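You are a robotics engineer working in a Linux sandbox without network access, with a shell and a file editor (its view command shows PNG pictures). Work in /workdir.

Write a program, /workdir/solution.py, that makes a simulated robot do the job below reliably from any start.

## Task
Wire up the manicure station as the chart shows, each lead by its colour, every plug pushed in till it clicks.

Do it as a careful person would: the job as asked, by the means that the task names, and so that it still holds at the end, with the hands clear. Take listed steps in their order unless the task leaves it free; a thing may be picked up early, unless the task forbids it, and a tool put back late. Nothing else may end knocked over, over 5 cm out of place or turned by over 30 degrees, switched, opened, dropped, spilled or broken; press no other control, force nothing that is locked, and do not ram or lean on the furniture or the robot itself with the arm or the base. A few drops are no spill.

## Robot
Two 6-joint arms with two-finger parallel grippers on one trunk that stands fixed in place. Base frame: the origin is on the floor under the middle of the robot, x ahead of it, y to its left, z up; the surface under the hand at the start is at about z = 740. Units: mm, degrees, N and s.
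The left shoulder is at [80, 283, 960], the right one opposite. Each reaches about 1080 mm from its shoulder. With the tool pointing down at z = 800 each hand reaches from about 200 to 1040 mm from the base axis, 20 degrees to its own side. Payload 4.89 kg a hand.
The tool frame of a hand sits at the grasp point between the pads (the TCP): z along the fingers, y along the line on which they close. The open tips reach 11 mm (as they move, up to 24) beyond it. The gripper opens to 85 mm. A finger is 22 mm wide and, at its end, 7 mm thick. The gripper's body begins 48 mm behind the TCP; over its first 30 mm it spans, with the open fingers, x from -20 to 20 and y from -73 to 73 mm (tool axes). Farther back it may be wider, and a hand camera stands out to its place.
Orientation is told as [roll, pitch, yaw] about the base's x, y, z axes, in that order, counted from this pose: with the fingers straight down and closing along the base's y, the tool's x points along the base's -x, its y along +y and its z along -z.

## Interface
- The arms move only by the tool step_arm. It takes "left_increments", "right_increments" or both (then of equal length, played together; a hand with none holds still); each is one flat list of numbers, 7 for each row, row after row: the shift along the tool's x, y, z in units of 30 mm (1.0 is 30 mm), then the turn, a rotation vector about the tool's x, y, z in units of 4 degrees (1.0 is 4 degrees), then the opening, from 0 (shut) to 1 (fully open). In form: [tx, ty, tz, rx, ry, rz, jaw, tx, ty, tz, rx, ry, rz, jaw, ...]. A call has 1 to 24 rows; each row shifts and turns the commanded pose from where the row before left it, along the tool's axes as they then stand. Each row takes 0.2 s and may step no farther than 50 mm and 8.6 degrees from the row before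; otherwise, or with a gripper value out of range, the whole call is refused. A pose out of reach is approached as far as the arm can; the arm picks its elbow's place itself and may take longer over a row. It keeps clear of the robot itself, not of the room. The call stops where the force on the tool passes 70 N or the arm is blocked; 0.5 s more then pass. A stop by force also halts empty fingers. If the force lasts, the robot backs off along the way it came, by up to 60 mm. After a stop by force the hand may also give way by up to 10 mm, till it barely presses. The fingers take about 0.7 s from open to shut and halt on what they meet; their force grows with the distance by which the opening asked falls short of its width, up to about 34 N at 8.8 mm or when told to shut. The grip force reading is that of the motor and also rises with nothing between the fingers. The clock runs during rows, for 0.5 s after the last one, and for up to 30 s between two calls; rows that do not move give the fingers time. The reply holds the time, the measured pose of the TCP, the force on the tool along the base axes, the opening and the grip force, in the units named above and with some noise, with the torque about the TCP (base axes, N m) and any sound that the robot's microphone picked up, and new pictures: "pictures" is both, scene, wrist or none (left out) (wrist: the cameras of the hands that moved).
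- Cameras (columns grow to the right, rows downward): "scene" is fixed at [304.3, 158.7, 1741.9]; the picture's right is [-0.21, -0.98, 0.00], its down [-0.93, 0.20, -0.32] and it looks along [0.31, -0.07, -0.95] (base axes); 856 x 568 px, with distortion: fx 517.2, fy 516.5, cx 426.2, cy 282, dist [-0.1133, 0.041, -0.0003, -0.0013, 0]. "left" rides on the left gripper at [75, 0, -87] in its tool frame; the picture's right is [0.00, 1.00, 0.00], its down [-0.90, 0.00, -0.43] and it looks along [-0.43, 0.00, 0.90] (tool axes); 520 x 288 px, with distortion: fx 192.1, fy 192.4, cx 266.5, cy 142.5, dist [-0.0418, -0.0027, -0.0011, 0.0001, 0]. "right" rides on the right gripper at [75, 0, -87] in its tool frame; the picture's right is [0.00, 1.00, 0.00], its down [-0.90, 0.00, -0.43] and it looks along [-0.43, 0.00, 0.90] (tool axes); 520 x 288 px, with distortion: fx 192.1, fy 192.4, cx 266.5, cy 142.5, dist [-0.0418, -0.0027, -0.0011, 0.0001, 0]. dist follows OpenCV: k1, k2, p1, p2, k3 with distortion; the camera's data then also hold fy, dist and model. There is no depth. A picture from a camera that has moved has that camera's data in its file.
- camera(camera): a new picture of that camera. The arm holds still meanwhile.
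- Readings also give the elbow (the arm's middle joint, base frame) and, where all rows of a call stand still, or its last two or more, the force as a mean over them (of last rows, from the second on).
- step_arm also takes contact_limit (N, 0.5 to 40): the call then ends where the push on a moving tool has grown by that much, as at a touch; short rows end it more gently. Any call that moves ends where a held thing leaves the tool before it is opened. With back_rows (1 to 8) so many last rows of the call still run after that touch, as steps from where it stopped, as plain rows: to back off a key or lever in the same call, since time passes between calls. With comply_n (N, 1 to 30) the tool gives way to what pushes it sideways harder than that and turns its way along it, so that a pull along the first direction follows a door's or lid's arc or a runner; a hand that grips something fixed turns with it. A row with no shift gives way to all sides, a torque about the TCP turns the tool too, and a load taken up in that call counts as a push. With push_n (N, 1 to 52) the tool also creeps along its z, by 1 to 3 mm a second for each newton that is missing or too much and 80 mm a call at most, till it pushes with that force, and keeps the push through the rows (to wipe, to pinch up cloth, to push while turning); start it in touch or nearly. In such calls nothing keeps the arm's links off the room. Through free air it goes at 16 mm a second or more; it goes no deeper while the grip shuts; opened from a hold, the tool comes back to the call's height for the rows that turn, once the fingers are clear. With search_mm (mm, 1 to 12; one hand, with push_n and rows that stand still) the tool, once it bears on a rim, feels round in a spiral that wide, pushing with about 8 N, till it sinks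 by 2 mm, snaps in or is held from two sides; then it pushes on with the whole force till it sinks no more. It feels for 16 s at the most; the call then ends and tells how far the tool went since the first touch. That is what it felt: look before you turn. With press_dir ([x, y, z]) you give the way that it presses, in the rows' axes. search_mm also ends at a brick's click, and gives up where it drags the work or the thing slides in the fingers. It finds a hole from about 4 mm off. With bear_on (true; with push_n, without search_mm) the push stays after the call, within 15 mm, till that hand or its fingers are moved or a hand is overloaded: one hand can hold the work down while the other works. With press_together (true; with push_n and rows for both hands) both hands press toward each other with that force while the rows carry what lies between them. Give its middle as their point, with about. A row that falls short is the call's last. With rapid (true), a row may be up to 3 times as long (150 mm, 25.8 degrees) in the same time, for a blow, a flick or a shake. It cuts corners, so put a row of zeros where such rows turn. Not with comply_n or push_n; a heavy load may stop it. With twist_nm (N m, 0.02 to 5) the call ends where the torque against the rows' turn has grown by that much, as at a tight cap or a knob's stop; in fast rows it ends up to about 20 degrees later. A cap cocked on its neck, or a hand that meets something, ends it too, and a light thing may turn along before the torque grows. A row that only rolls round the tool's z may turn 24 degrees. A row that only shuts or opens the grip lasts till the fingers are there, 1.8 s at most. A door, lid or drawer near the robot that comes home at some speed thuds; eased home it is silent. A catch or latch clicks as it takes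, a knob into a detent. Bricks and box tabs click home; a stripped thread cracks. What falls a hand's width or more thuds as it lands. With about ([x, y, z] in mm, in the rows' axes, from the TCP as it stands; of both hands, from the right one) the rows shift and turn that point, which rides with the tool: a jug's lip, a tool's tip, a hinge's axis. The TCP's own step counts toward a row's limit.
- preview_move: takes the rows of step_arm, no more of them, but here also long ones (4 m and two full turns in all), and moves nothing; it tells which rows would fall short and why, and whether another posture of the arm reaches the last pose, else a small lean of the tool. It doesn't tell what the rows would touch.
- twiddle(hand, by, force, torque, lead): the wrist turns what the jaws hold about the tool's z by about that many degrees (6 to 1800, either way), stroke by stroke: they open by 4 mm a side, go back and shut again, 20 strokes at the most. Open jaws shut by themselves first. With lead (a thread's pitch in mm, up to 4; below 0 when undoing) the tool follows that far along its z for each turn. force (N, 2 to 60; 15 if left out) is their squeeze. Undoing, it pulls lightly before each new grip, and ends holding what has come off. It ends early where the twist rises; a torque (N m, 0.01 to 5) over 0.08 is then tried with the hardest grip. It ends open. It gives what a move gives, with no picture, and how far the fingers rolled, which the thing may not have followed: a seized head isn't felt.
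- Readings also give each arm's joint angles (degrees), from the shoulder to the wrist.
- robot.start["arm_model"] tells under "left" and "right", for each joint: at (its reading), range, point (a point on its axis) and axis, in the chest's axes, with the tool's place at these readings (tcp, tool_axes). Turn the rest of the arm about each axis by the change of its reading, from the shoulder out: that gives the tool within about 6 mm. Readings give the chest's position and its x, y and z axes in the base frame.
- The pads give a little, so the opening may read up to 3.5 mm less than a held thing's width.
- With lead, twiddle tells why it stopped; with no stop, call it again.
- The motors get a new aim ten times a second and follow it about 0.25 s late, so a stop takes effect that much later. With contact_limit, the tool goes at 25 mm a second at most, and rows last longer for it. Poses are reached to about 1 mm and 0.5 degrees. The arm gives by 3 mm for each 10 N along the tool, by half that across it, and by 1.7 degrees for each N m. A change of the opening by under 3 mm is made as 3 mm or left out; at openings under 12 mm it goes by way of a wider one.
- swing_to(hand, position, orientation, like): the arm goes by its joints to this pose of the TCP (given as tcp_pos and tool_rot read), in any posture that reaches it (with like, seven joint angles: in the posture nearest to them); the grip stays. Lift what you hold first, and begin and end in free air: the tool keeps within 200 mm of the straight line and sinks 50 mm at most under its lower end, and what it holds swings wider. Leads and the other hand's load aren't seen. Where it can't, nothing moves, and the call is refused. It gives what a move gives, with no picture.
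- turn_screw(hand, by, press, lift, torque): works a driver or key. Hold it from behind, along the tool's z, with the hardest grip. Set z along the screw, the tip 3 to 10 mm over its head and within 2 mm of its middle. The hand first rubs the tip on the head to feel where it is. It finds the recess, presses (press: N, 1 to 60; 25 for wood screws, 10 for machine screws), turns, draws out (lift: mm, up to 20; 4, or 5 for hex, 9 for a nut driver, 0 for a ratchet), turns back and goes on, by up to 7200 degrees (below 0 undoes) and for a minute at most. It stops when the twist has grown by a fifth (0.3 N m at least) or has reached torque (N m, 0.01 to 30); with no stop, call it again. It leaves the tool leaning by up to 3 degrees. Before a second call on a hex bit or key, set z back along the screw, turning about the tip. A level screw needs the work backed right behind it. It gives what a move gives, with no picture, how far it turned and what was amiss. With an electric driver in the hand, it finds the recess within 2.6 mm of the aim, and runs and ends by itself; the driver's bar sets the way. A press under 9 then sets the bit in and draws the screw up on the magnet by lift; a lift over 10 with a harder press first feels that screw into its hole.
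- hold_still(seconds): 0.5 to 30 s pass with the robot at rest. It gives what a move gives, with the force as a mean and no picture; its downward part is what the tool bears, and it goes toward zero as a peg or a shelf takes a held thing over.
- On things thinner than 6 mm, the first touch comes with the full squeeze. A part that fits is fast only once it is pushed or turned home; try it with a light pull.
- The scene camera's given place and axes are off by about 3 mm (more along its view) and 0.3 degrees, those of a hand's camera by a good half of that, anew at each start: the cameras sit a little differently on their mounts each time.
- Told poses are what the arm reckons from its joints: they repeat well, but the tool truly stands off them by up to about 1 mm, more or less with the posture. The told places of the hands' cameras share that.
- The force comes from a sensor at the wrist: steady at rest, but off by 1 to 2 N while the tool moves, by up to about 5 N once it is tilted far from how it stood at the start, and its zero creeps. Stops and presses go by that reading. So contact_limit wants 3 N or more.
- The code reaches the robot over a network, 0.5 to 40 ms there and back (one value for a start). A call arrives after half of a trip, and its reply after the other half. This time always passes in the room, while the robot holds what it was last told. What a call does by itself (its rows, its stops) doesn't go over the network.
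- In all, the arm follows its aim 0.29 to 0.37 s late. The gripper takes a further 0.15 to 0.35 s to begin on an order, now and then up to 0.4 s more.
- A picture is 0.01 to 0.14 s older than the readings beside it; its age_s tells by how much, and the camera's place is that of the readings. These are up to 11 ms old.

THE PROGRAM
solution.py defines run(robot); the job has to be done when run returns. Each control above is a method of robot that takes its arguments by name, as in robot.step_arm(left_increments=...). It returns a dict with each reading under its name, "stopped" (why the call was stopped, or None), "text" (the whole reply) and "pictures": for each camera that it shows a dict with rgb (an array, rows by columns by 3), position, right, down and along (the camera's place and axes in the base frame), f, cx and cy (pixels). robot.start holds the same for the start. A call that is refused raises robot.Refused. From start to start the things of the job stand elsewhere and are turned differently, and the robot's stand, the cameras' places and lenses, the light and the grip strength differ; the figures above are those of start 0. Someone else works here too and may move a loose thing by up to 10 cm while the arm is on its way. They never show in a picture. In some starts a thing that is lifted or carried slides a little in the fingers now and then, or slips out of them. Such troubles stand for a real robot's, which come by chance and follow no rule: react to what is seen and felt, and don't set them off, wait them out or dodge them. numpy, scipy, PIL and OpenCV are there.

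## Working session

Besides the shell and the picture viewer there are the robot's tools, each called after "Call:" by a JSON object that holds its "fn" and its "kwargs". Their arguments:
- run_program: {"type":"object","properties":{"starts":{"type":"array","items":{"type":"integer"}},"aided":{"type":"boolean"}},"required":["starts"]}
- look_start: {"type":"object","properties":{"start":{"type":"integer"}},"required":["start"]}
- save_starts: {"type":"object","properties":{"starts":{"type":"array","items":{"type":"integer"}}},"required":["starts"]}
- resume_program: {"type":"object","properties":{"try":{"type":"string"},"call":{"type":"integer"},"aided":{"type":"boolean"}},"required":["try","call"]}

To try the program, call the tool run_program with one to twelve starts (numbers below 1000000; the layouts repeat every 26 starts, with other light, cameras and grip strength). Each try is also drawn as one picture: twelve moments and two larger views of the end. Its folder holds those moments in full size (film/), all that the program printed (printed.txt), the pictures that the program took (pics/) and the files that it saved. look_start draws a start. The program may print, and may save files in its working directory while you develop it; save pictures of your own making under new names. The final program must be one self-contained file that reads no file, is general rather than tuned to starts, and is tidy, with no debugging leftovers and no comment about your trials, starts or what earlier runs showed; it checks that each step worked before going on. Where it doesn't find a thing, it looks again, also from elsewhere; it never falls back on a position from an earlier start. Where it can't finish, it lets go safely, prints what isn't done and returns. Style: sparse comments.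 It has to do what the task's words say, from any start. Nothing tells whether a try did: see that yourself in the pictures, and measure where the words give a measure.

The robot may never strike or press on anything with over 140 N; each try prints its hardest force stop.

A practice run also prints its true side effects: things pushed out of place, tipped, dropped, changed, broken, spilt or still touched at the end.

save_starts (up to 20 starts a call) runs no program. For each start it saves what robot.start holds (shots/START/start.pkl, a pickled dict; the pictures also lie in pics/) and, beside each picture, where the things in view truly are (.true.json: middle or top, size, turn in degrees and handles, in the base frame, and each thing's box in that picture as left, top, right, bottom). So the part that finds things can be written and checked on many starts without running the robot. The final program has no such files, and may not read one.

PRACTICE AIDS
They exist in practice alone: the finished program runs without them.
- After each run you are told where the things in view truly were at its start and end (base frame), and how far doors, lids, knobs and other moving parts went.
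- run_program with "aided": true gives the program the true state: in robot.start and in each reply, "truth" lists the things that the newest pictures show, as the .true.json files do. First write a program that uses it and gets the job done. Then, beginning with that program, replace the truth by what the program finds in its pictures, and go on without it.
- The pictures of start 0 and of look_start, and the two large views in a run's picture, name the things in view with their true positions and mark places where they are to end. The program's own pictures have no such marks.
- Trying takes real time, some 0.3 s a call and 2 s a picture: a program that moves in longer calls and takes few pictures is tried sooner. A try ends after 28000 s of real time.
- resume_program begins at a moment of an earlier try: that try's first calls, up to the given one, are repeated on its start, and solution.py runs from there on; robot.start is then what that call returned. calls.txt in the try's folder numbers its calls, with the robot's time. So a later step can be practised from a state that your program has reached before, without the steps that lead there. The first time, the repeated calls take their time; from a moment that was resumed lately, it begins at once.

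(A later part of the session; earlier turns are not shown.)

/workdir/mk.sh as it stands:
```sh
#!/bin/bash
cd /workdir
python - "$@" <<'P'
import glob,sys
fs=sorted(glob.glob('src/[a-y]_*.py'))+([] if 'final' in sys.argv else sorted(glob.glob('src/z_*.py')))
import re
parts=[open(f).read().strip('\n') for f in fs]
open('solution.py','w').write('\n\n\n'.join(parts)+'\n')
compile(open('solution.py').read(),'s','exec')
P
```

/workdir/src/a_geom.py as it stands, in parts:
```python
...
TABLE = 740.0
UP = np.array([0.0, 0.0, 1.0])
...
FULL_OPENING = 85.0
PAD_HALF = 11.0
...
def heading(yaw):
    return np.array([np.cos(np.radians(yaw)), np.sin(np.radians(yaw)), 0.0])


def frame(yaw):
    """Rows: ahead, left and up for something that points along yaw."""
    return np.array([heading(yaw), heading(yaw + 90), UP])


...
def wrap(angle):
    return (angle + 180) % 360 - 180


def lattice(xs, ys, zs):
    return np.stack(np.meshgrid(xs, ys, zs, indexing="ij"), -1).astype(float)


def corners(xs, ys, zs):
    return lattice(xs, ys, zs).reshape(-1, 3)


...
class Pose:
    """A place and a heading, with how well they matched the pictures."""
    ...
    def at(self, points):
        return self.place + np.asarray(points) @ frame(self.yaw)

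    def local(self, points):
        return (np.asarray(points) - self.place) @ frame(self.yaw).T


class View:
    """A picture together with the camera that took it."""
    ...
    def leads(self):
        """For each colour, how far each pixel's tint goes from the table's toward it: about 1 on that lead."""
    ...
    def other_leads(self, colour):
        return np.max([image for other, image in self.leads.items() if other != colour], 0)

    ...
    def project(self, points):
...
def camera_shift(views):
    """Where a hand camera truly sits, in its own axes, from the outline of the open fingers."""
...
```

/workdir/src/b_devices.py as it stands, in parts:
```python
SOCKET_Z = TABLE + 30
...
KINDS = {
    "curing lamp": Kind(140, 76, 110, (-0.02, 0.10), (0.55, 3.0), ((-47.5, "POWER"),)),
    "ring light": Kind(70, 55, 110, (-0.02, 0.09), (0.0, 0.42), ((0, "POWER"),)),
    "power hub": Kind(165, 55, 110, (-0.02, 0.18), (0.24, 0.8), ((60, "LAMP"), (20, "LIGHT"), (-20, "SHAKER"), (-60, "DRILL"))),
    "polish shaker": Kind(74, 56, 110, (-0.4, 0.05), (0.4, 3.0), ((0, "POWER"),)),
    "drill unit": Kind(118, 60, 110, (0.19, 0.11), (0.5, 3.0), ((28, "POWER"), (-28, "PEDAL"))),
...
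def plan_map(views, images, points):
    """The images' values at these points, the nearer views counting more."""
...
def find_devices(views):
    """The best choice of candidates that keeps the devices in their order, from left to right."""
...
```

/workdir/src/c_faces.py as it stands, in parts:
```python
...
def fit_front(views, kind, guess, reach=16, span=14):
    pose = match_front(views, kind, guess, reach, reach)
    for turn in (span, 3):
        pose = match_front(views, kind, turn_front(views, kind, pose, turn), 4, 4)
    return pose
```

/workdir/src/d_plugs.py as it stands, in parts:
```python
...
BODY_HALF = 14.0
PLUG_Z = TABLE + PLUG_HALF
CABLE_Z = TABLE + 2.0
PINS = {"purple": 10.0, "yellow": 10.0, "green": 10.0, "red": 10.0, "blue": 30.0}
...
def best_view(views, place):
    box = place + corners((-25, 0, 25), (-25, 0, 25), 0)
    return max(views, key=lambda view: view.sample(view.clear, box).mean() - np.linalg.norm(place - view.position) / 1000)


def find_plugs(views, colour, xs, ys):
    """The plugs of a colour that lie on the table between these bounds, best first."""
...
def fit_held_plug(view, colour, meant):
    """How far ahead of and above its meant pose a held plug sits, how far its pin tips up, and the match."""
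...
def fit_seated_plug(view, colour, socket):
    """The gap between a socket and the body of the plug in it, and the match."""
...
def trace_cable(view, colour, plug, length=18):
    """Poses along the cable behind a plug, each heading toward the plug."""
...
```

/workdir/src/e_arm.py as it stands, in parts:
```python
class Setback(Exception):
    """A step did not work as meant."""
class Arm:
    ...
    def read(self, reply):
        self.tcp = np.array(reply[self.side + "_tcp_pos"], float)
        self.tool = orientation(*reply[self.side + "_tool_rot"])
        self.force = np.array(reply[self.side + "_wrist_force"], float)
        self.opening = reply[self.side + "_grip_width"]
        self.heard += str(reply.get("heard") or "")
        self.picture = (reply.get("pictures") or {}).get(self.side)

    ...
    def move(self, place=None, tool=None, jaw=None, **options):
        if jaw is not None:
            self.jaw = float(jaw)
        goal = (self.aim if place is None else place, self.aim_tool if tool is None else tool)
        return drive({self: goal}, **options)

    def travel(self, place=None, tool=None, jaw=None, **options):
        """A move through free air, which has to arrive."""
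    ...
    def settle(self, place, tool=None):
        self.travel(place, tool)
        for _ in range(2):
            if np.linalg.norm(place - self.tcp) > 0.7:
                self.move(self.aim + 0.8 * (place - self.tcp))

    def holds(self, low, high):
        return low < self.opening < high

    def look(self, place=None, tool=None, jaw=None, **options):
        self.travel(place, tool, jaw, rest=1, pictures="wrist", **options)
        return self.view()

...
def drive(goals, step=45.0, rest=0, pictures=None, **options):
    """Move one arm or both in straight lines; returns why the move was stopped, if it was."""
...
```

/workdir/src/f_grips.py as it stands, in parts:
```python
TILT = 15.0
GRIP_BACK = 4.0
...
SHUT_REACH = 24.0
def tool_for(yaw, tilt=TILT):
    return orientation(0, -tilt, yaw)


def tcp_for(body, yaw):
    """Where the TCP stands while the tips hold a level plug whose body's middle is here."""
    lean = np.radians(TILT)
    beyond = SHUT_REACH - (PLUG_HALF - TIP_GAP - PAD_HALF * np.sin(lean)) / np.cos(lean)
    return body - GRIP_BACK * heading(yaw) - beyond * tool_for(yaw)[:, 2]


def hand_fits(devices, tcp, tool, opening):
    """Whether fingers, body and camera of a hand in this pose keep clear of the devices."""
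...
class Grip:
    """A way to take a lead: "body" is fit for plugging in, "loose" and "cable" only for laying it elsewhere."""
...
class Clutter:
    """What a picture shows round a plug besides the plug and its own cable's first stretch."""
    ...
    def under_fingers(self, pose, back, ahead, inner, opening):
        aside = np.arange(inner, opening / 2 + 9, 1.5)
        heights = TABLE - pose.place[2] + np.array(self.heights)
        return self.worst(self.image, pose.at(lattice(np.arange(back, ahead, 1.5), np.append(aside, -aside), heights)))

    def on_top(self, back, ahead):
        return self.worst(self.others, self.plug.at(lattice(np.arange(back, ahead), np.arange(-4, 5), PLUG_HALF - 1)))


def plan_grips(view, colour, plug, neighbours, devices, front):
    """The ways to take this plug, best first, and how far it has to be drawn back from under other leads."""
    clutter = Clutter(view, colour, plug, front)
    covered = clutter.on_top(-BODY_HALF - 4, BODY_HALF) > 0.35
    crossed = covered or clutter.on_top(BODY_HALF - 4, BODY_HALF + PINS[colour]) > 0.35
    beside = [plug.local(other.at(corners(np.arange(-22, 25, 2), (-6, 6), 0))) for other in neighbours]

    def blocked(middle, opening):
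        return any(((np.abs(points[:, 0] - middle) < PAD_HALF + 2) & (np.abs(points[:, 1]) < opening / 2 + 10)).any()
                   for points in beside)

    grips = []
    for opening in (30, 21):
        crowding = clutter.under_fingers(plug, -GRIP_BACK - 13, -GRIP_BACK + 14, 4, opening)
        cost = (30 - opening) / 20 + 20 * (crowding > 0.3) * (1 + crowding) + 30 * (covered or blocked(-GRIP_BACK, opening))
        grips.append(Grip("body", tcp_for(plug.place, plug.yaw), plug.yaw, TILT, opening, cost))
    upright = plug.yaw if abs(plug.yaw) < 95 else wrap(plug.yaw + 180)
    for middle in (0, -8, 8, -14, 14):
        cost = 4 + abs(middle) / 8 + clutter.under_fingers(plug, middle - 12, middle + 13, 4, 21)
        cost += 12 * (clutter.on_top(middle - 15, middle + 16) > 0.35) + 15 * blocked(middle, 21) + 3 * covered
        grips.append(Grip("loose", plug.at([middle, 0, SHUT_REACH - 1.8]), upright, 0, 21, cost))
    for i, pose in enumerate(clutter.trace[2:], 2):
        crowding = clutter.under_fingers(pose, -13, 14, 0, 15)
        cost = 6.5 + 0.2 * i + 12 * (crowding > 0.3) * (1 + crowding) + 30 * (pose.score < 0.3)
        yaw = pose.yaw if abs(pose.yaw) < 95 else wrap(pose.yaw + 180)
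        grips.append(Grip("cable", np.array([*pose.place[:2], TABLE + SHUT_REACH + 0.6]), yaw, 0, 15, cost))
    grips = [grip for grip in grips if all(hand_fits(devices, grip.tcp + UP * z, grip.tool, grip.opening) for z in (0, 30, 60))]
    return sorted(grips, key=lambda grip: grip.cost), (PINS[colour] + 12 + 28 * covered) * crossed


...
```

View /workdir/v/a.png

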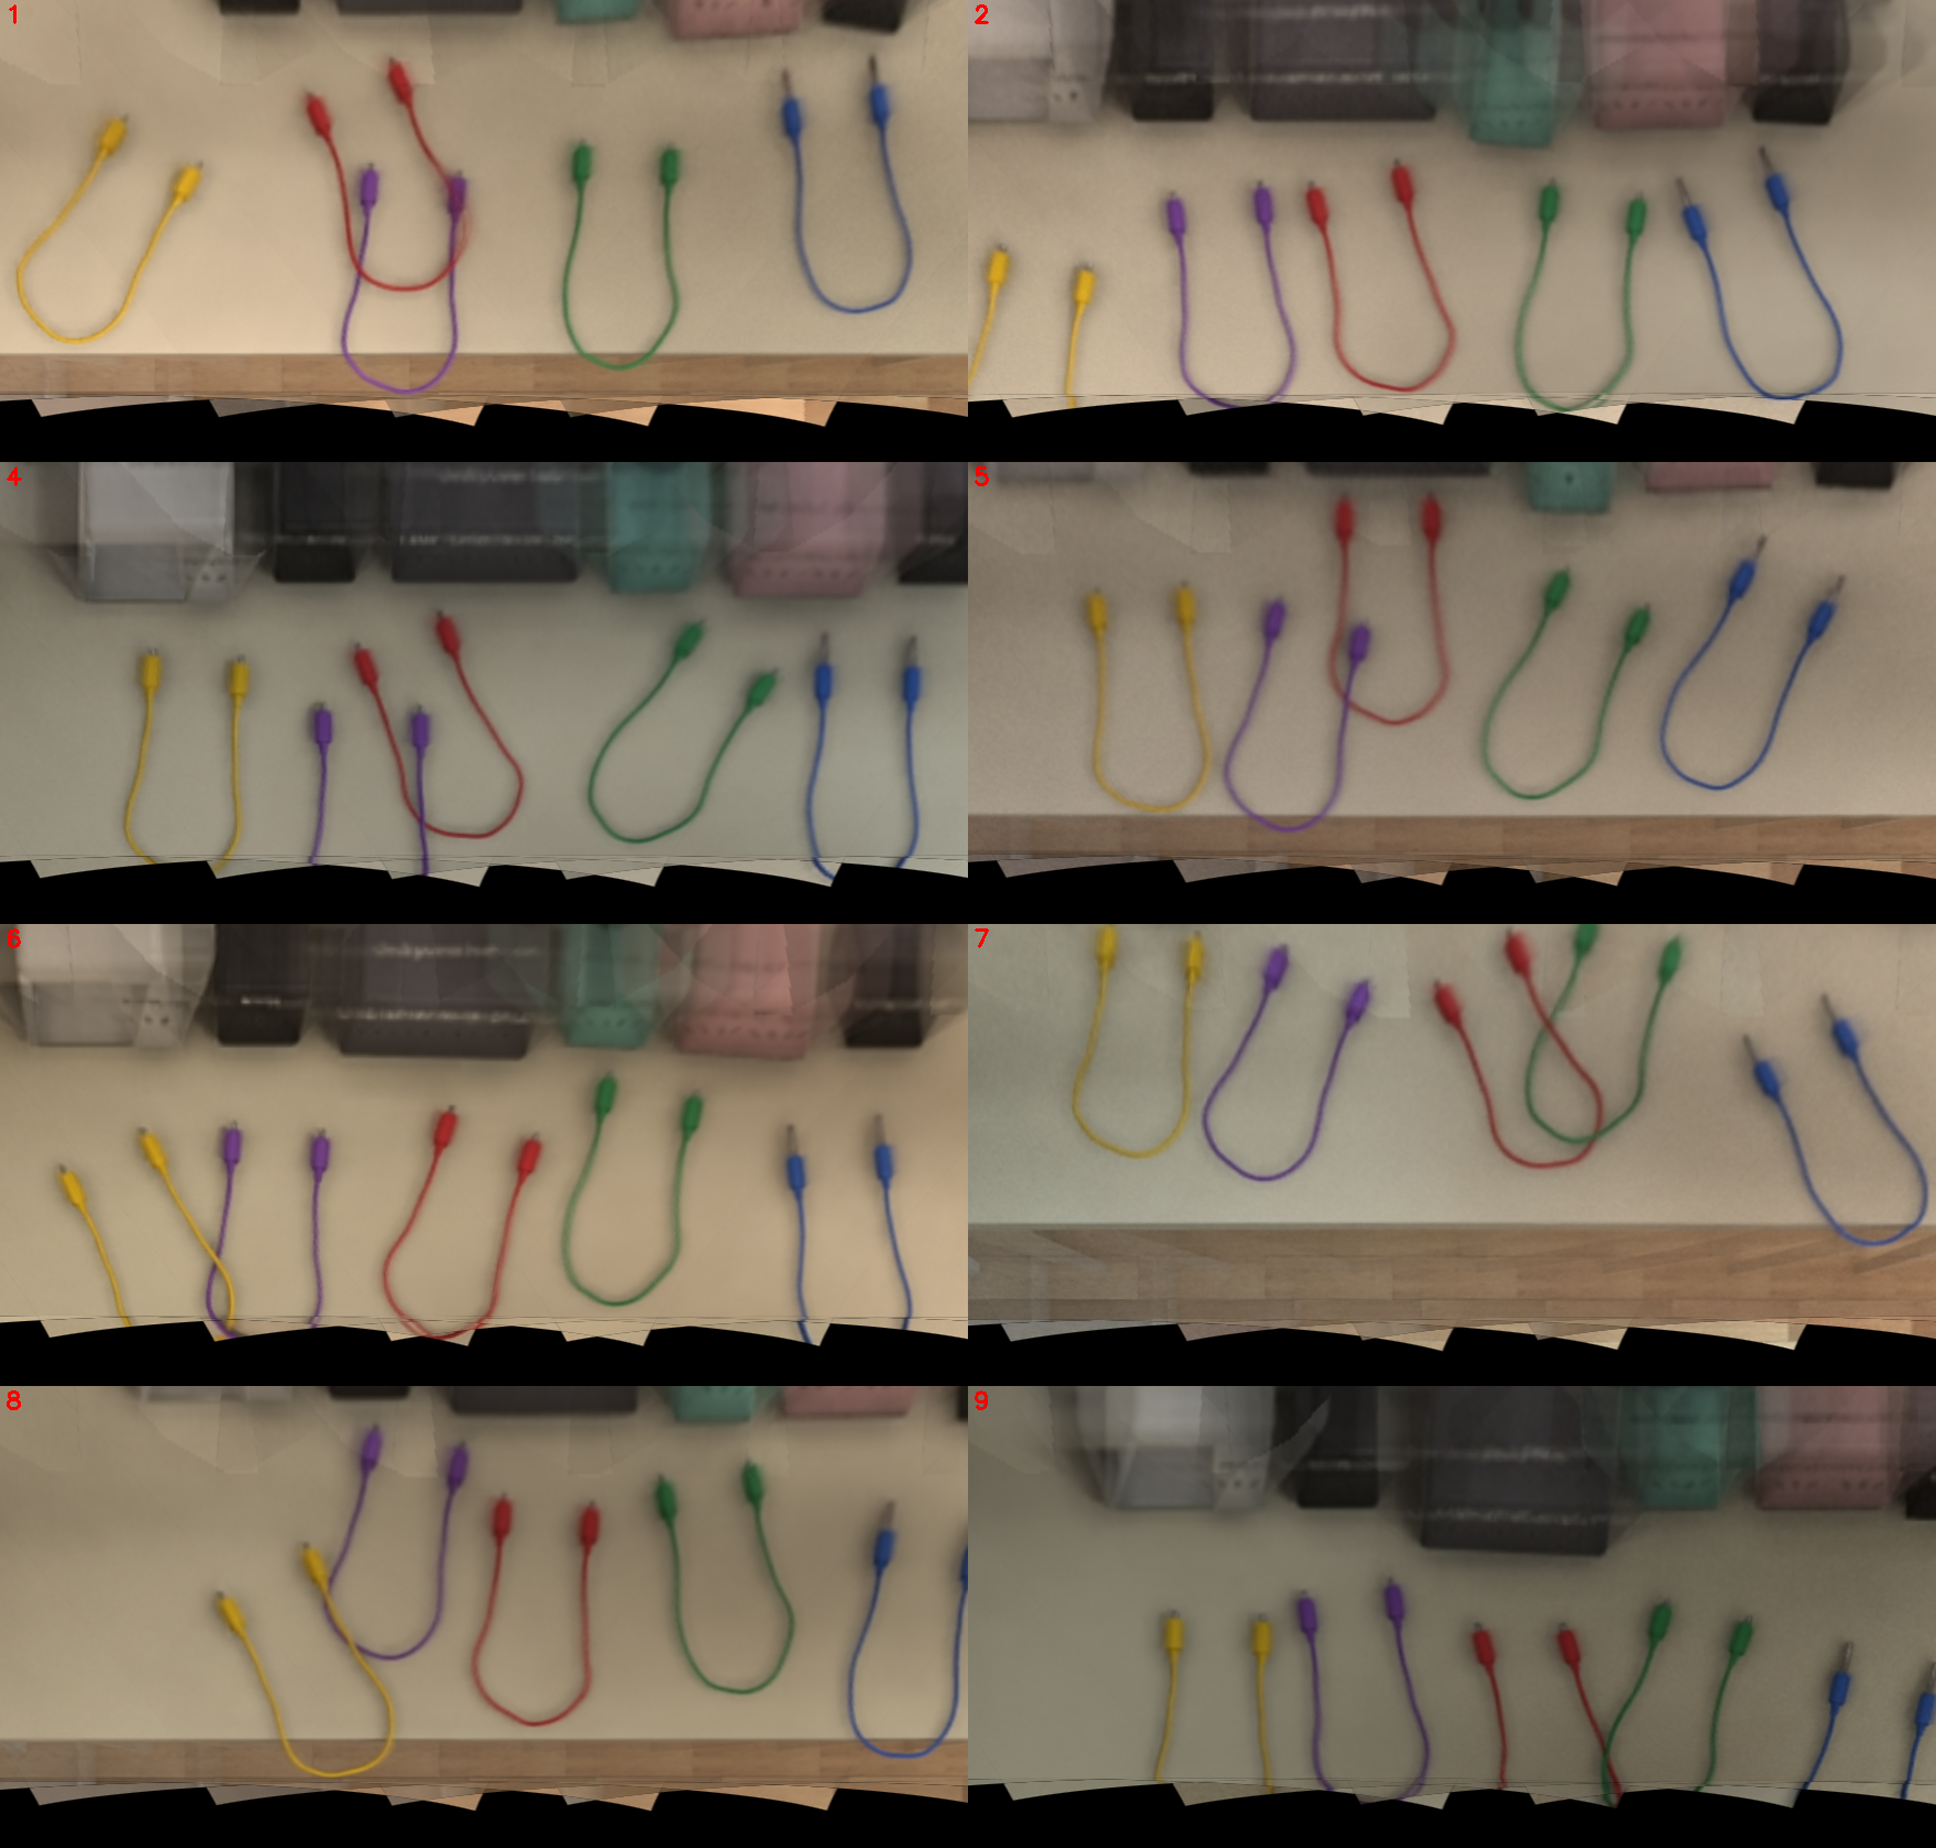

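```bash
cd /workdir && python - <<'E'
import glob,json
z=set()
for f in glob.glob('shots/*/pics/000_*.true.json'):
    for t in json.load(open(f))['things']:
        if 'foot_top_z' in t and 'lead' not in t['name'] and 'plug' not in t['name']: z.add((t['name'],t['foot_top_z'][0]))
print(sorted(z))
s=open('src/f_grips.py').read()
a=s.index('def plan_grips')
s=s[:a]+'''def plan_grips(view, colour, plug, neighbours, devices, front, bold=False):
    """The ways to take this plug, best first, and how far it has to be drawn back from under other leads."""
    clutter = Clutter(view, colour, plug, front)
    covered = clutter.on_top(-BODY_HALF - 4, BODY_HALF) > 0.35
    crossed = covered or clutter.on_top(BODY_HALF - 4, BODY_HALF + PINS[colour]) > 0.35
    beside = [plug.local(other.at(corners(np.arange(-22, 25, 2), (-6, 6), 0))) for other in neighbours]

    def blocked(middle, opening):
        return any(((np.abs(points[:, 0] - middle) < PAD_HALF + 2) & (np.abs(points[:, 1]) < opening / 2 + 10)).any()
                   for points in beside)

    grips = []
    for opening in (30, 21):
        crowding = clutter.under_fingers(plug, -GRIP_BACK - 13, BODY_HALF, 4, opening)
        cost = (30 - opening) / 20 + (1 if bold else 20) * (crowding > 0.3) * (1 + crowding)
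        cost += 30 * (covered or blocked(-GRIP_BACK, opening))
        grips.append(Grip("body", tcp_for(plug.place, plug.yaw), plug.yaw, TILT, opening, cost))
    upright = plug.yaw if abs(plug.yaw) < 95 else wrap(plug.yaw + 180)
    for middle in (0, -8, 8, -14, 14):
        cost = 4 + abs(middle) / 8 + clutter.under_fingers(plug, middle - 12, middle + 13, 4, 21)
        cost += 12 * (clutter.on_top(middle - 15, middle + 16) > 0.35) + 15 * blocked(middle, 21) + 3 * covered
        grips.append(Grip("loose", plug.at([middle, 0, SHUT_REACH - 1.8]), upright, 0, 21, cost))
    for i, pose in enumerate(clutter.trace[2:], 2):
        crowding = clutter.under_fingers(pose, -13, 14, 0, 15)
        cost = 6.5 + 0.2 * i + 12 * (crowding > 0.3) * (1 + crowding) + 30 * (pose.score < 0.3)
        yaw = pose.yaw if abs(pose.yaw) < 95 else wrap(pose.yaw + 180)
        grips.append(Grip("cable", np.array([*pose.place[:2], TABLE + SHUT_REACH + 0.6]), yaw, 0, 15, cost))
    grips = [grip for grip in grips if all(hand_fits(devices, grip.tcp + UP * z, grip.tool, grip.opening) for z in (0, 30, 60))]
    return sorted(grips, key=lambda grip: grip.cost), (PINS[colour] + 12 + 28 * covered) * crossed


def free_spot(views, colour, plug, neighbours, front, socket):
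    """Another, bare place on the table for this plug, on its way to the socket if may be."""
    cell = 4.0
    plane = lattice(np.arange(front - 290, front - 20, cell), plug.place[1] + np.arange(-220, 220, cell), CABLE_Z)[:, :, 0]

    def distance(place):
        return np.linalg.norm(plane[..., :2] - place[:2], axis=-1)

    taken = plan_map(views, [view.leads[colour] for view in views], plane) > 0.2
    for pose in [plug] + trace_cable(best_view(views, plug.place), colour, plug):
        taken &= distance(pose.place) > (20 if pose is plug else 9)
    taken |= plan_map(views, [view.other_leads(colour) for view in views], plane) > 0.2
    for other in neighbours:
        taken |= distance(other.place) < 20
    room = ndimage.minimum_filter1d(ndimage.distance_transform_edt(~taken) * cell, 7, axis=0)
    cost = distance(plug.place) + 0.7 * distance(socket) + 12 * np.maximum(34 - room, 0) + 150 * (distance(plug.place) < 35)
    cost += 1000 * ((plane[..., 0] < front - 215) | (plane[..., 0] > front - (75 if abs(plug.yaw) < 95 else 130)))
    best = plane[np.unravel_index(cost.argmin(), cost.shape)]
    return np.array([*best[:2], PLUG_Z])
'''
open('src/f_grips.py','w').write(s)
E
cat > src/g_task.py <<'E'
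End = namedtuple("End", "colour device label")
# The chart; each lead's left socket comes first.
WIRING = [End("purple", "curing lamp", "POWER"), End("purple", "power hub", "LAMP"),
          End("yellow", "ring light", "POWER"), End("yellow", "power hub", "LIGHT"),
          End("green", "power hub", "SHAKER"), End("green", "polish shaker", "POWER"),
          End("red", "power hub", "DRILL"), End("red", "drill unit", "POWER"),
          End("blue", "drill unit", "PEDAL"), End("blue", "foot pedal", "SIGNAL")]
STIFFNESS = 3.3
CARRY_Z = TABLE + 60
WIDTHS = {"body": (10.5, 14.5), "loose": (2, 19), "cable": (0.5, 9)}
MOST_ROUNDS = 45
MOST_SETBACKS = 14


class Station:
    def __init__(self, robot):
        self.robot = robot
        self.left, self.right = self.arms = Arm(robot, "left"), Arm(robot, "right")
        self.devices = {}
        self.surveyed = False
        self.rail = None
        self.views = []
        self.loose = {}
        self.done = set()
        self.stuck = set()
        self.tries = Counter()
        self.setbacks = Counter()
        self.bad_grips = []

    def note(self, *words):
        pass

    def socket(self, end):
        return Pose(self.devices[end.device].at([0, self.aside(end), SOCKET_Z - TABLE]), self.devices[end.device].yaw)

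    @staticmethod
    def aside(end):
        return next(offset for offset, label in KINDS[end.device].sockets if label == end.label)

    def look_with_both(self, x, left_y, right_y):
        for arm in self.arms:
            arm.jaw = 1.0
        goals = {arm: (np.array([x, y, 960.0]), tool_for(0, 10)) for arm, y in zip(self.arms, (left_y, right_y))}
        if drive(goals, rest=1, pictures="wrist"):
            raise Setback("the arms were stopped on the way to their lookout")
        return [arm.view() for arm in self.arms]

    def look_round(self):
        """Look over the table, from another place after each time that no plug was in sight."""
        back, aside = ((180, 0), (250, 110), (250, -110), (130, 90), (130, -90))[self.setbacks[None] % 5]
        middle = self.devices["power hub"].place[1] - 30 + aside
        self.views = self.look_with_both(self.rail - back, middle + 200, middle - 200)

    def survey(self):
        x = (600, 660, 560)[self.setbacks[None] % 3]
        shots = [(arm, arm.picture, arm.tcp, arm.tool, arm.opening)
                 for left_y, right_y in ((420, -60), (260, -220), (100, -380))
                 for arm, _ in zip(self.arms, self.look_with_both(x, left_y, right_y))]
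        for arm in self.arms:
            arm.shift = camera_shift([View(*shot) for owner, *shot in shots if owner is arm])
        self.views = [View(*shot, arm.shift) for arm, *shot in shots]
        found = find_devices(self.views)
        if len(found) < len(KINDS):
            raise Setback("not in sight: " + ", ".join(name for name in KINDS if name not in found))
        for name, pose in found.items():
            fitted = fit_front(self.views, KINDS[name], pose, reach=12)
            self.devices[name] = fitted if fitted.score > 0.4 else pose
            self.note("device", name, self.devices[name])
        backs = [pose.place[0] + KINDS[name].width / 4 * abs(heading(pose.yaw)[1]) for name, pose in self.devices.items()]
        self.rail = self.rail or max(back for back in backs if back < np.median(backs) + 45) - 1
        self.surveyed = True
        self.note("rail", self.rail)

    def take_over(self, arm, place, tool):
        """Bring one open hand here while the other makes room."""
        other = self.right if arm is self.left else self.left
        arm.jaw = 1.0
        parked = np.array([540.0, 470.0 * other.outward, 1000.0])
        if drive({arm: (place, tool), other: (parked, tool_for(0, 10))}):
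            raise Setback("the arms were stopped on their way")

    def inspect(self, arm, name, aside=0.0):
        """Look down on a front from a safe height and fit it anew."""
        pose = self.devices[name]
        view = arm.look(pose.at([-60, aside, 140]), tool_for(pose.yaw, 30), jaw=1)
        fitted = fit_front([view], KINDS[name], pose)
        self.note("inspect", name, fitted)
        if fitted.score < 0.55:
            self.surveyed = False
            raise Setback(f"the {name} is not where it was")
        self.devices[name] = fitted
        return view

    def approach(self, arm, name, aside=0.0):
        pose = self.devices[name]
        self.take_over(arm, pose.at([-90, aside, 180]), tool_for(pose.yaw, 30))
        return self.inspect(arm, name, aside)

    def is_backed(self, name):
        pose = self.devices[name]
        return pose.place[0] > self.rail + 40 or (abs(pose.yaw) < 1.6 and pose.place[0] > self.rail - 3)

    def back_against_rail(self, arm, name):
        """Push a device home with the shut fingers, so that it cannot give way to a plug."""
        middle = -32 if name == "curing lamp" else 0
        height = 47 if any(end.device == name for end in self.done | self.stuck) else 25
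        tool = tool_for(0)
        nose = tool @ [-PAD_HALF, 0, SHUT_REACH]
        for attempt in range(3):
            if self.is_backed(name):
                return
            pose = self.devices[name]
            aside = middle or np.sign(pose.yaw) * KINDS[name].width / 4 * (attempt > 0)
            start = pose.at([0, aside, height]) - nose
            settled = Pose(np.array([self.rail, pose.at([100, 0, 0])[1], TABLE]), 0.0)
            arm.travel(start + [-15, 0, 60], tool, jaw=0)
            arm.travel(start + [-6, 0, 0], rest=2)
            zero = arm.force
            arm.move(settled.at([3, aside, height]) - nose, step=4, contact_limit=35)
            while (zero - arm.force)[0] < 24 and arm.aim[0] + nose[0] < self.rail + 20:
                if arm.move(arm.aim + [3, 0, 0]):
                    break
            self.note("pushed", name, arm.tcp + nose, arm.force - zero)
            settled.place[0] = arm.tcp[0] + nose[0]
            arm.move(arm.aim + [-22, 0, 3])
            arm.move(arm.aim + UP * 50)
            self.devices[name] = settled
            self.inspect(arm, name, middle)
            if self.devices[name].place[0] > self.rail + 3:
                self.rail = self.devices[name].place[0]

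    def square_devices(self):
        for name, pose in self.devices.items():
            if not self.is_backed(name):
                arm = self.left if pose.place[1] > 0 else self.right
                self.approach(arm, name)
                self.back_against_rail(arm, name)
                arm.travel(arm.aim + [-30, 0, 50])

    def plugs_in(self, views, colour, xs, ys):
        seated = [self.socket(end).at([-BODY_HALF - 8 * (end in self.stuck), 0, 0])
                  for end in self.done | self.stuck if end.colour == colour]

        def is_seated(plug):
            return any(np.linalg.norm(view.project(plug.place) - view.project(place))
                       < 13 * view.focal[0] / np.linalg.norm(place - view.position) for view in views for place in seated)

        plugs = find_plugs(views, colour, (xs[0], min(xs[1], self.rail + 5)), ys)
        return [plug for plug in plugs if not is_seated(plug)][:2 - len(seated)]

    def neighbours(self, plug):
        return [other for plugs in self.loose.values() for other in plugs if np.linalg.norm(other.place - plug.place) > 10]

    def pairings(self, plugs, ends):
        """Which plug of a lead may go to which socket next, at what cost, so that the cable does not cross itself."""
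        if len(plugs) < 2:
            return [(plug, end, np.linalg.norm(plug.place - self.socket(end).place) / 3 + 1000 * (len(ends) > 1))
                    for plug in plugs for end in ends]
        leftward = sum(heading(plug.yaw + 90) for plug in plugs) + [0, 0.3, 0]
        plugs = sorted(plugs, key=lambda plug: -plug.at([-30, 0, 0]) @ leftward)
        outward = [side * (self.socket(end).place[1] - plug.place[1]) for side, plug, end in zip((1, -1), plugs, ends)]
        ahead = np.mean([plug.place[0] for plug in plugs]) - self.rail
        return [(plug, end, 700 + ahead + 1.5 * (max(outward) - way)) for plug, end, way in zip(plugs, ends, outward)]

    def choose(self):
        """The next plug and its socket: a begun lead comes first, then the rearmost, which the others would sweep over."""
        open_ends = [end for end in WIRING if end not in self.done | self.stuck]
        self.loose = {colour: self.plugs_in(self.views, colour, (self.rail - 360, self.rail + 5), (-680, 680))
                      for colour in dict.fromkeys(end.colour for end in open_ends)}
        jobs = []
        for colour, plugs in self.loose.items():
            self.note("loose", colour, plugs)
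            for plug, end, cost in self.pairings(plugs, [end for end in open_ends if end.colour == colour]):
                grips, _ = plan_grips(best_view(self.views, plug.place), colour, plug, self.neighbours(plug),
                                      self.devices, self.rail)
                cost += 60 * (not grips or grips[0].kind != "body") + 400 * max(self.setbacks[end] - 1, 0)
                jobs.append((cost, plug, end))
        if not jobs:
            raise Setback("no loose plug is in sight")
        return min(jobs, key=lambda job: job[0])[1:]

    def examine(self, arm, colour, plug):
        """Look at a plug from close by, following it if it has moved."""
        for _ in range(3):
            yaw = np.clip(plug.yaw, -60, 60)
            place = tcp_for(plug.place, yaw) + UP * 80 - heading(yaw) * 10
            while not hand_fits(self.devices, place, tool_for(yaw), 60):
                place = place + [-10, 0, 0]
            view = arm.look(place, tool_for(yaw), jaw=0.7)
            near = self.plugs_in([view], colour, plug.place[0] + np.array([-130, 130]), plug.place[1] + np.array([-130, 130]))
            seen = min(near, key=lambda other: np.linalg.norm(other.place - plug.place), default=None)
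            self.note("close", colour, seen)
            if seen is None or np.linalg.norm(seen.place - plug.place) > 40:
                break
            self.loose[colour] = [other for other in self.loose[colour] if other is not plug] + [seen]
            if np.linalg.norm(seen.place - plug.place) < 15 and abs(np.clip(seen.yaw, -60, 60) - yaw) < 25:
                return view, seen
            plug = seen
        raise Setback(f"the {colour} plug is not where it was")

    def take(self, arm, grip):
        """Lower the fingers round a lead and shut them; returns how much higher than meant they stand."""
        self.bad_grips.append(grip)
        arm.travel(grip.tcp + UP * 55, grip.tool, grip.opening / FULL_OPENING)
        arm.settle(grip.tcp + UP * 18)
        stopped = arm.move(arm.aim - UP * 18, step=3, contact_limit=5)
        raised = arm.tcp[2] - grip.tcp[2]
        self.note("down", grip.kind, arm.tcp - grip.tcp, arm.force)
        if stopped and raised > 3:
            raise Setback("something lies under the fingers")
        arm.move(jaw=0, pictures="wrist" if grip.kind == "body" else None)
        self.note("shut", arm.opening)
        if not arm.holds(*WIDTHS[grip.kind]):
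            raise Setback("the fingers missed the lead")
        self.bad_grips.pop()
        return raised

    def relay(self, arm, end, plug, grip, draw_back):
        """Lay a crowded plug on a bare spot, pointing at the devices."""
        spot = free_spot(self.views, end.colour, plug, self.neighbours(plug), self.rail, self.socket(end).place)
        self.note("relay", spot, draw_back)
        self.take(arm, grip)
        arm.travel(arm.aim - heading(plug.yaw) * draw_back + UP * 2, step=10)
        arm.travel(arm.aim + UP * 35, step=15)
        place = spot + plug.local(grip.tcp)
        arm.travel(place + UP * 35, step=15)
        arm.travel(tool=tool_for(wrap(grip.yaw - plug.yaw), 0))
        arm.move(place + UP * 0.5, step=5, contact_limit=6)

    def carry(self, arm, end, plug, draw_back):
        socket, pin = self.socket(end), PINS[end.colour]
        body = plug.place - heading(plug.yaw) * draw_back
        if draw_back:
            arm.travel(tcp_for(body + UP * 2, plug.yaw), step=10)
        lane = min(self.rail, socket.place[0]) - BODY_HALF - pin - (22 if abs(plug.yaw) < 50 else 110)
        body = np.array([min(body[0], lane), body[1], CARRY_Z])
        arm.travel(tcp_for(body, plug.yaw), step=15)
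        if abs(plug.yaw) >= 50:
            arm.travel(tcp_for(body, 0), tool_for(0))
        above = socket.at([-BODY_HALF - pin - 22, 0, CARRY_Z - SOCKET_Z])
        arm.travel(tcp_for(above, socket.yaw), tool_for(socket.yaw), step=20)

    def seat_in_hand(self, arm, colour, yaw, raised):
        return fit_held_plug(arm.view(), colour, Pose(arm.tcp - tcp_for(np.zeros(3), yaw) - UP * raised, yaw))

    def push(self, arm, end, home, most):
        """Push a plug on in short steps till it clicks or takes this force, then ease off; tells if it clicked."""
        axis = heading(self.socket(end).yaw)
        arm.move(rest=2)
        zero, arm.heard = arm.force, ""
        step = axis * 9
        for _ in range(24):
            stopped = arm.move(arm.aim + step, step=2.5)
            load = arm.force - zero
            push = -load @ axis
            self.note("push", frame(self.socket(end).yaw) @ (arm.tcp - home), frame(self.socket(end).yaw) @ load, arm.heard)
            if "snap" in arm.heard or stopped or push > most or (arm.tcp - home) @ axis > 12:
                break
            step = axis * np.clip((home - arm.aim) @ axis, 2.5, 9 if push < 10 else 4) + 0.15 * (load + push * axis)
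        arm.move(arm.aim - axis * max(push - 2, 0) / STIFFNESS)
        return "snap" in arm.heard

    def plug_in(self, arm, end, plug, grip, draw_back):
        socket, pin = self.socket(end), PINS[end.colour]
        axis = heading(socket.yaw)
        raised = self.take(arm, grip)
        first_seat, first_match = self.seat_in_hand(arm, end.colour, plug.yaw, raised)
        self.carry(arm, end, plug, draw_back)
        home = tcp_for(socket.at([-BODY_HALF, 0, raised]), socket.yaw)
        arm.travel(home - axis * (pin + 22), step=15, rest=1, pictures="wrist")
        seat, match = self.seat_in_hand(arm, end.colour, socket.yaw, raised)
        self.note("seat", end.colour, first_seat, round(first_match, 2), "slid", seat - first_seat, round(match, 2), arm.opening)
        if not arm.holds(*WIDTHS["body"]) or match < 0.6:
            raise Setback(f"the {end.colour} plug has slid in the fingers")
        arm.settle(home - axis * (pin + 5))
        if self.push(arm, end, home, 38):
            self.done.add(end)
        elif arm.move(home - axis * (pin + 22), step=2, contact_limit=5):
            self.stuck.add(end)
        else:
            raise Setback(f"the {end.colour} plug missed the {end.device}'s socket")

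    def lay_down(self, arm):
        if arm.jaw == 0 and arm.holds(0.5, 19):
            arm.move(np.array([*arm.aim[:2], TABLE + SHUT_REACH + 3]), step=5, contact_limit=6)

    def let_go(self, arm):
        arm.move(jaw=min(arm.opening + 11, 30) / FULL_OPENING)
        arm.move(arm.aim + UP * 30, step=15)
        arm.move(np.array([min(arm.aim[0], self.rail - 70), arm.aim[1], max(arm.aim[2], TABLE + 150)]), step=30)

    def connect(self, plug, end):
        arm = self.left if plug.place[1] + 2 * self.socket(end).place[1] > 120 else self.right
        self.approach(arm, end.device, self.aside(end))
        self.back_against_rail(arm, end.device)
        view, plug = self.examine(arm, end.colour, plug)
        grips, draw_back = plan_grips(view, end.colour, plug, self.neighbours(plug), self.devices, self.rail,
                                      bold=self.tries[end] % 3 == 2)
        self.tries[end] += 1
        self.note("grips", [(grip.kind, round(float(grip.cost), 1)) for grip in grips[:4]], draw_back)
        if not grips:
            raise Setback(f"there is no room to take the {end.colour} plug")
        grip = min(grips, key=lambda grip: grip.cost + 10 * sum(
            bad.kind == grip.kind and np.linalg.norm(bad.tcp - grip.tcp) < 12 for bad in self.bad_grips))
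        try:
            (self.plug_in if grip.kind == "body" else self.relay)(arm, end, plug, grip, draw_back)
        except Setback:
            self.lay_down(arm)
            raise
        finally:
            self.let_go(arm)

    def arm_for(self, end):
        return self.left if self.socket(end).place[1] > 40 else self.right

    def gap(self, view, end):
        """How far a plug stands out of its socket; None if there is none in it."""
        gap, match = fit_seated_plug(view, end.colour, self.socket(end))
        self.note("gap", *end, round(gap, 1), round(match, 2))
        return gap if match > 0.6 else None

    def press_home(self, end):
        """Push a plug that sticks in its socket from behind, with the fingers shut round its sleeve."""
        arm = self.arm_for(end)
        self.approach(arm, end.device, self.aside(end))
        self.back_against_rail(arm, end.device)
        gap = self.gap(self.inspect(arm, end.device, self.aside(end)), end)
        if gap is None:
            return self.stuck.remove(end)
        socket = self.socket(end)
        home = tcp_for(socket.at([-2 * BODY_HALF - 7.5, 0, -3]), socket.yaw)
        start = home - heading(socket.yaw) * (gap + 5)
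        try:
            arm.travel(start + UP * 45, tool_for(socket.yaw), 18 / FULL_OPENING)
            if arm.move(start, step=4, contact_limit=5):
                raise Setback("something lies under the fingers")
            arm.move(jaw=7 / FULL_OPENING)
            clicked = self.push(arm, end, home, 52)
        finally:
            self.let_go(arm)
        if not clicked:
            gap = self.gap(self.inspect(arm, end.device, self.aside(end)), end)
            if gap is None or gap > 3:
                raise Setback(f"the {end.colour} plug does not click into the {end.device}")
        self.stuck.remove(end)
        self.done.add(end)

    def verify(self):
        """Look at every socket once more, and take those off the list whose plug has come out."""
        for name in KINDS:
            ends = [end for end in WIRING if end.device == name]
            view = self.approach(self.arm_for(ends[0]), name, np.mean([self.aside(end) for end in ends]))
            for end in ends:
                gap = self.gap(view, end)
                if gap is None or gap > 5:
                    self.done.remove(end)
                    self.stuck.add(end)
        return len(self.done) == len(WIRING)

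    def work(self):
        for _ in range(MOST_ROUNDS):
            end = None
            try:
                if not self.surveyed:
                    self.survey()
                    self.square_devices()
                if len(self.done) == len(WIRING) and self.verify():
                    return
                if stuck := [end for end in WIRING if end in self.stuck and self.setbacks[end] < 3]:
                    end = stuck[0]
                    self.press_home(end)
                else:
                    self.look_round()
                    plug, end = self.choose()
                    self.note("job", plug, *end)
                    self.connect(plug, end)
            except Setback as setback:
                self.note("SETBACK", setback)
                self.setbacks[end] += 1
                if sum(self.setbacks.values()) >= MOST_SETBACKS:
                    return


def run(robot):
    station = Station(robot)
    station.work()
    drive({arm: (np.array([540.0, 300.0 * arm.outward, 1000.0]), tool_for(0, 10)) for arm in station.arms})
    for end in WIRING:
        if end not in station.done:
            print(f"Not done: the {end.colour} lead to {end.label} on the {end.device}")
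E
./mk.sh && python -c "import solution" && rm -f log.txt
```

```text
[('desk ring light', 740.0), ('drill unit', 740.0), ('foot pedal', 740.0), ('mini curing lamp', 740.0), ('polish shaker', 740.0)]
```

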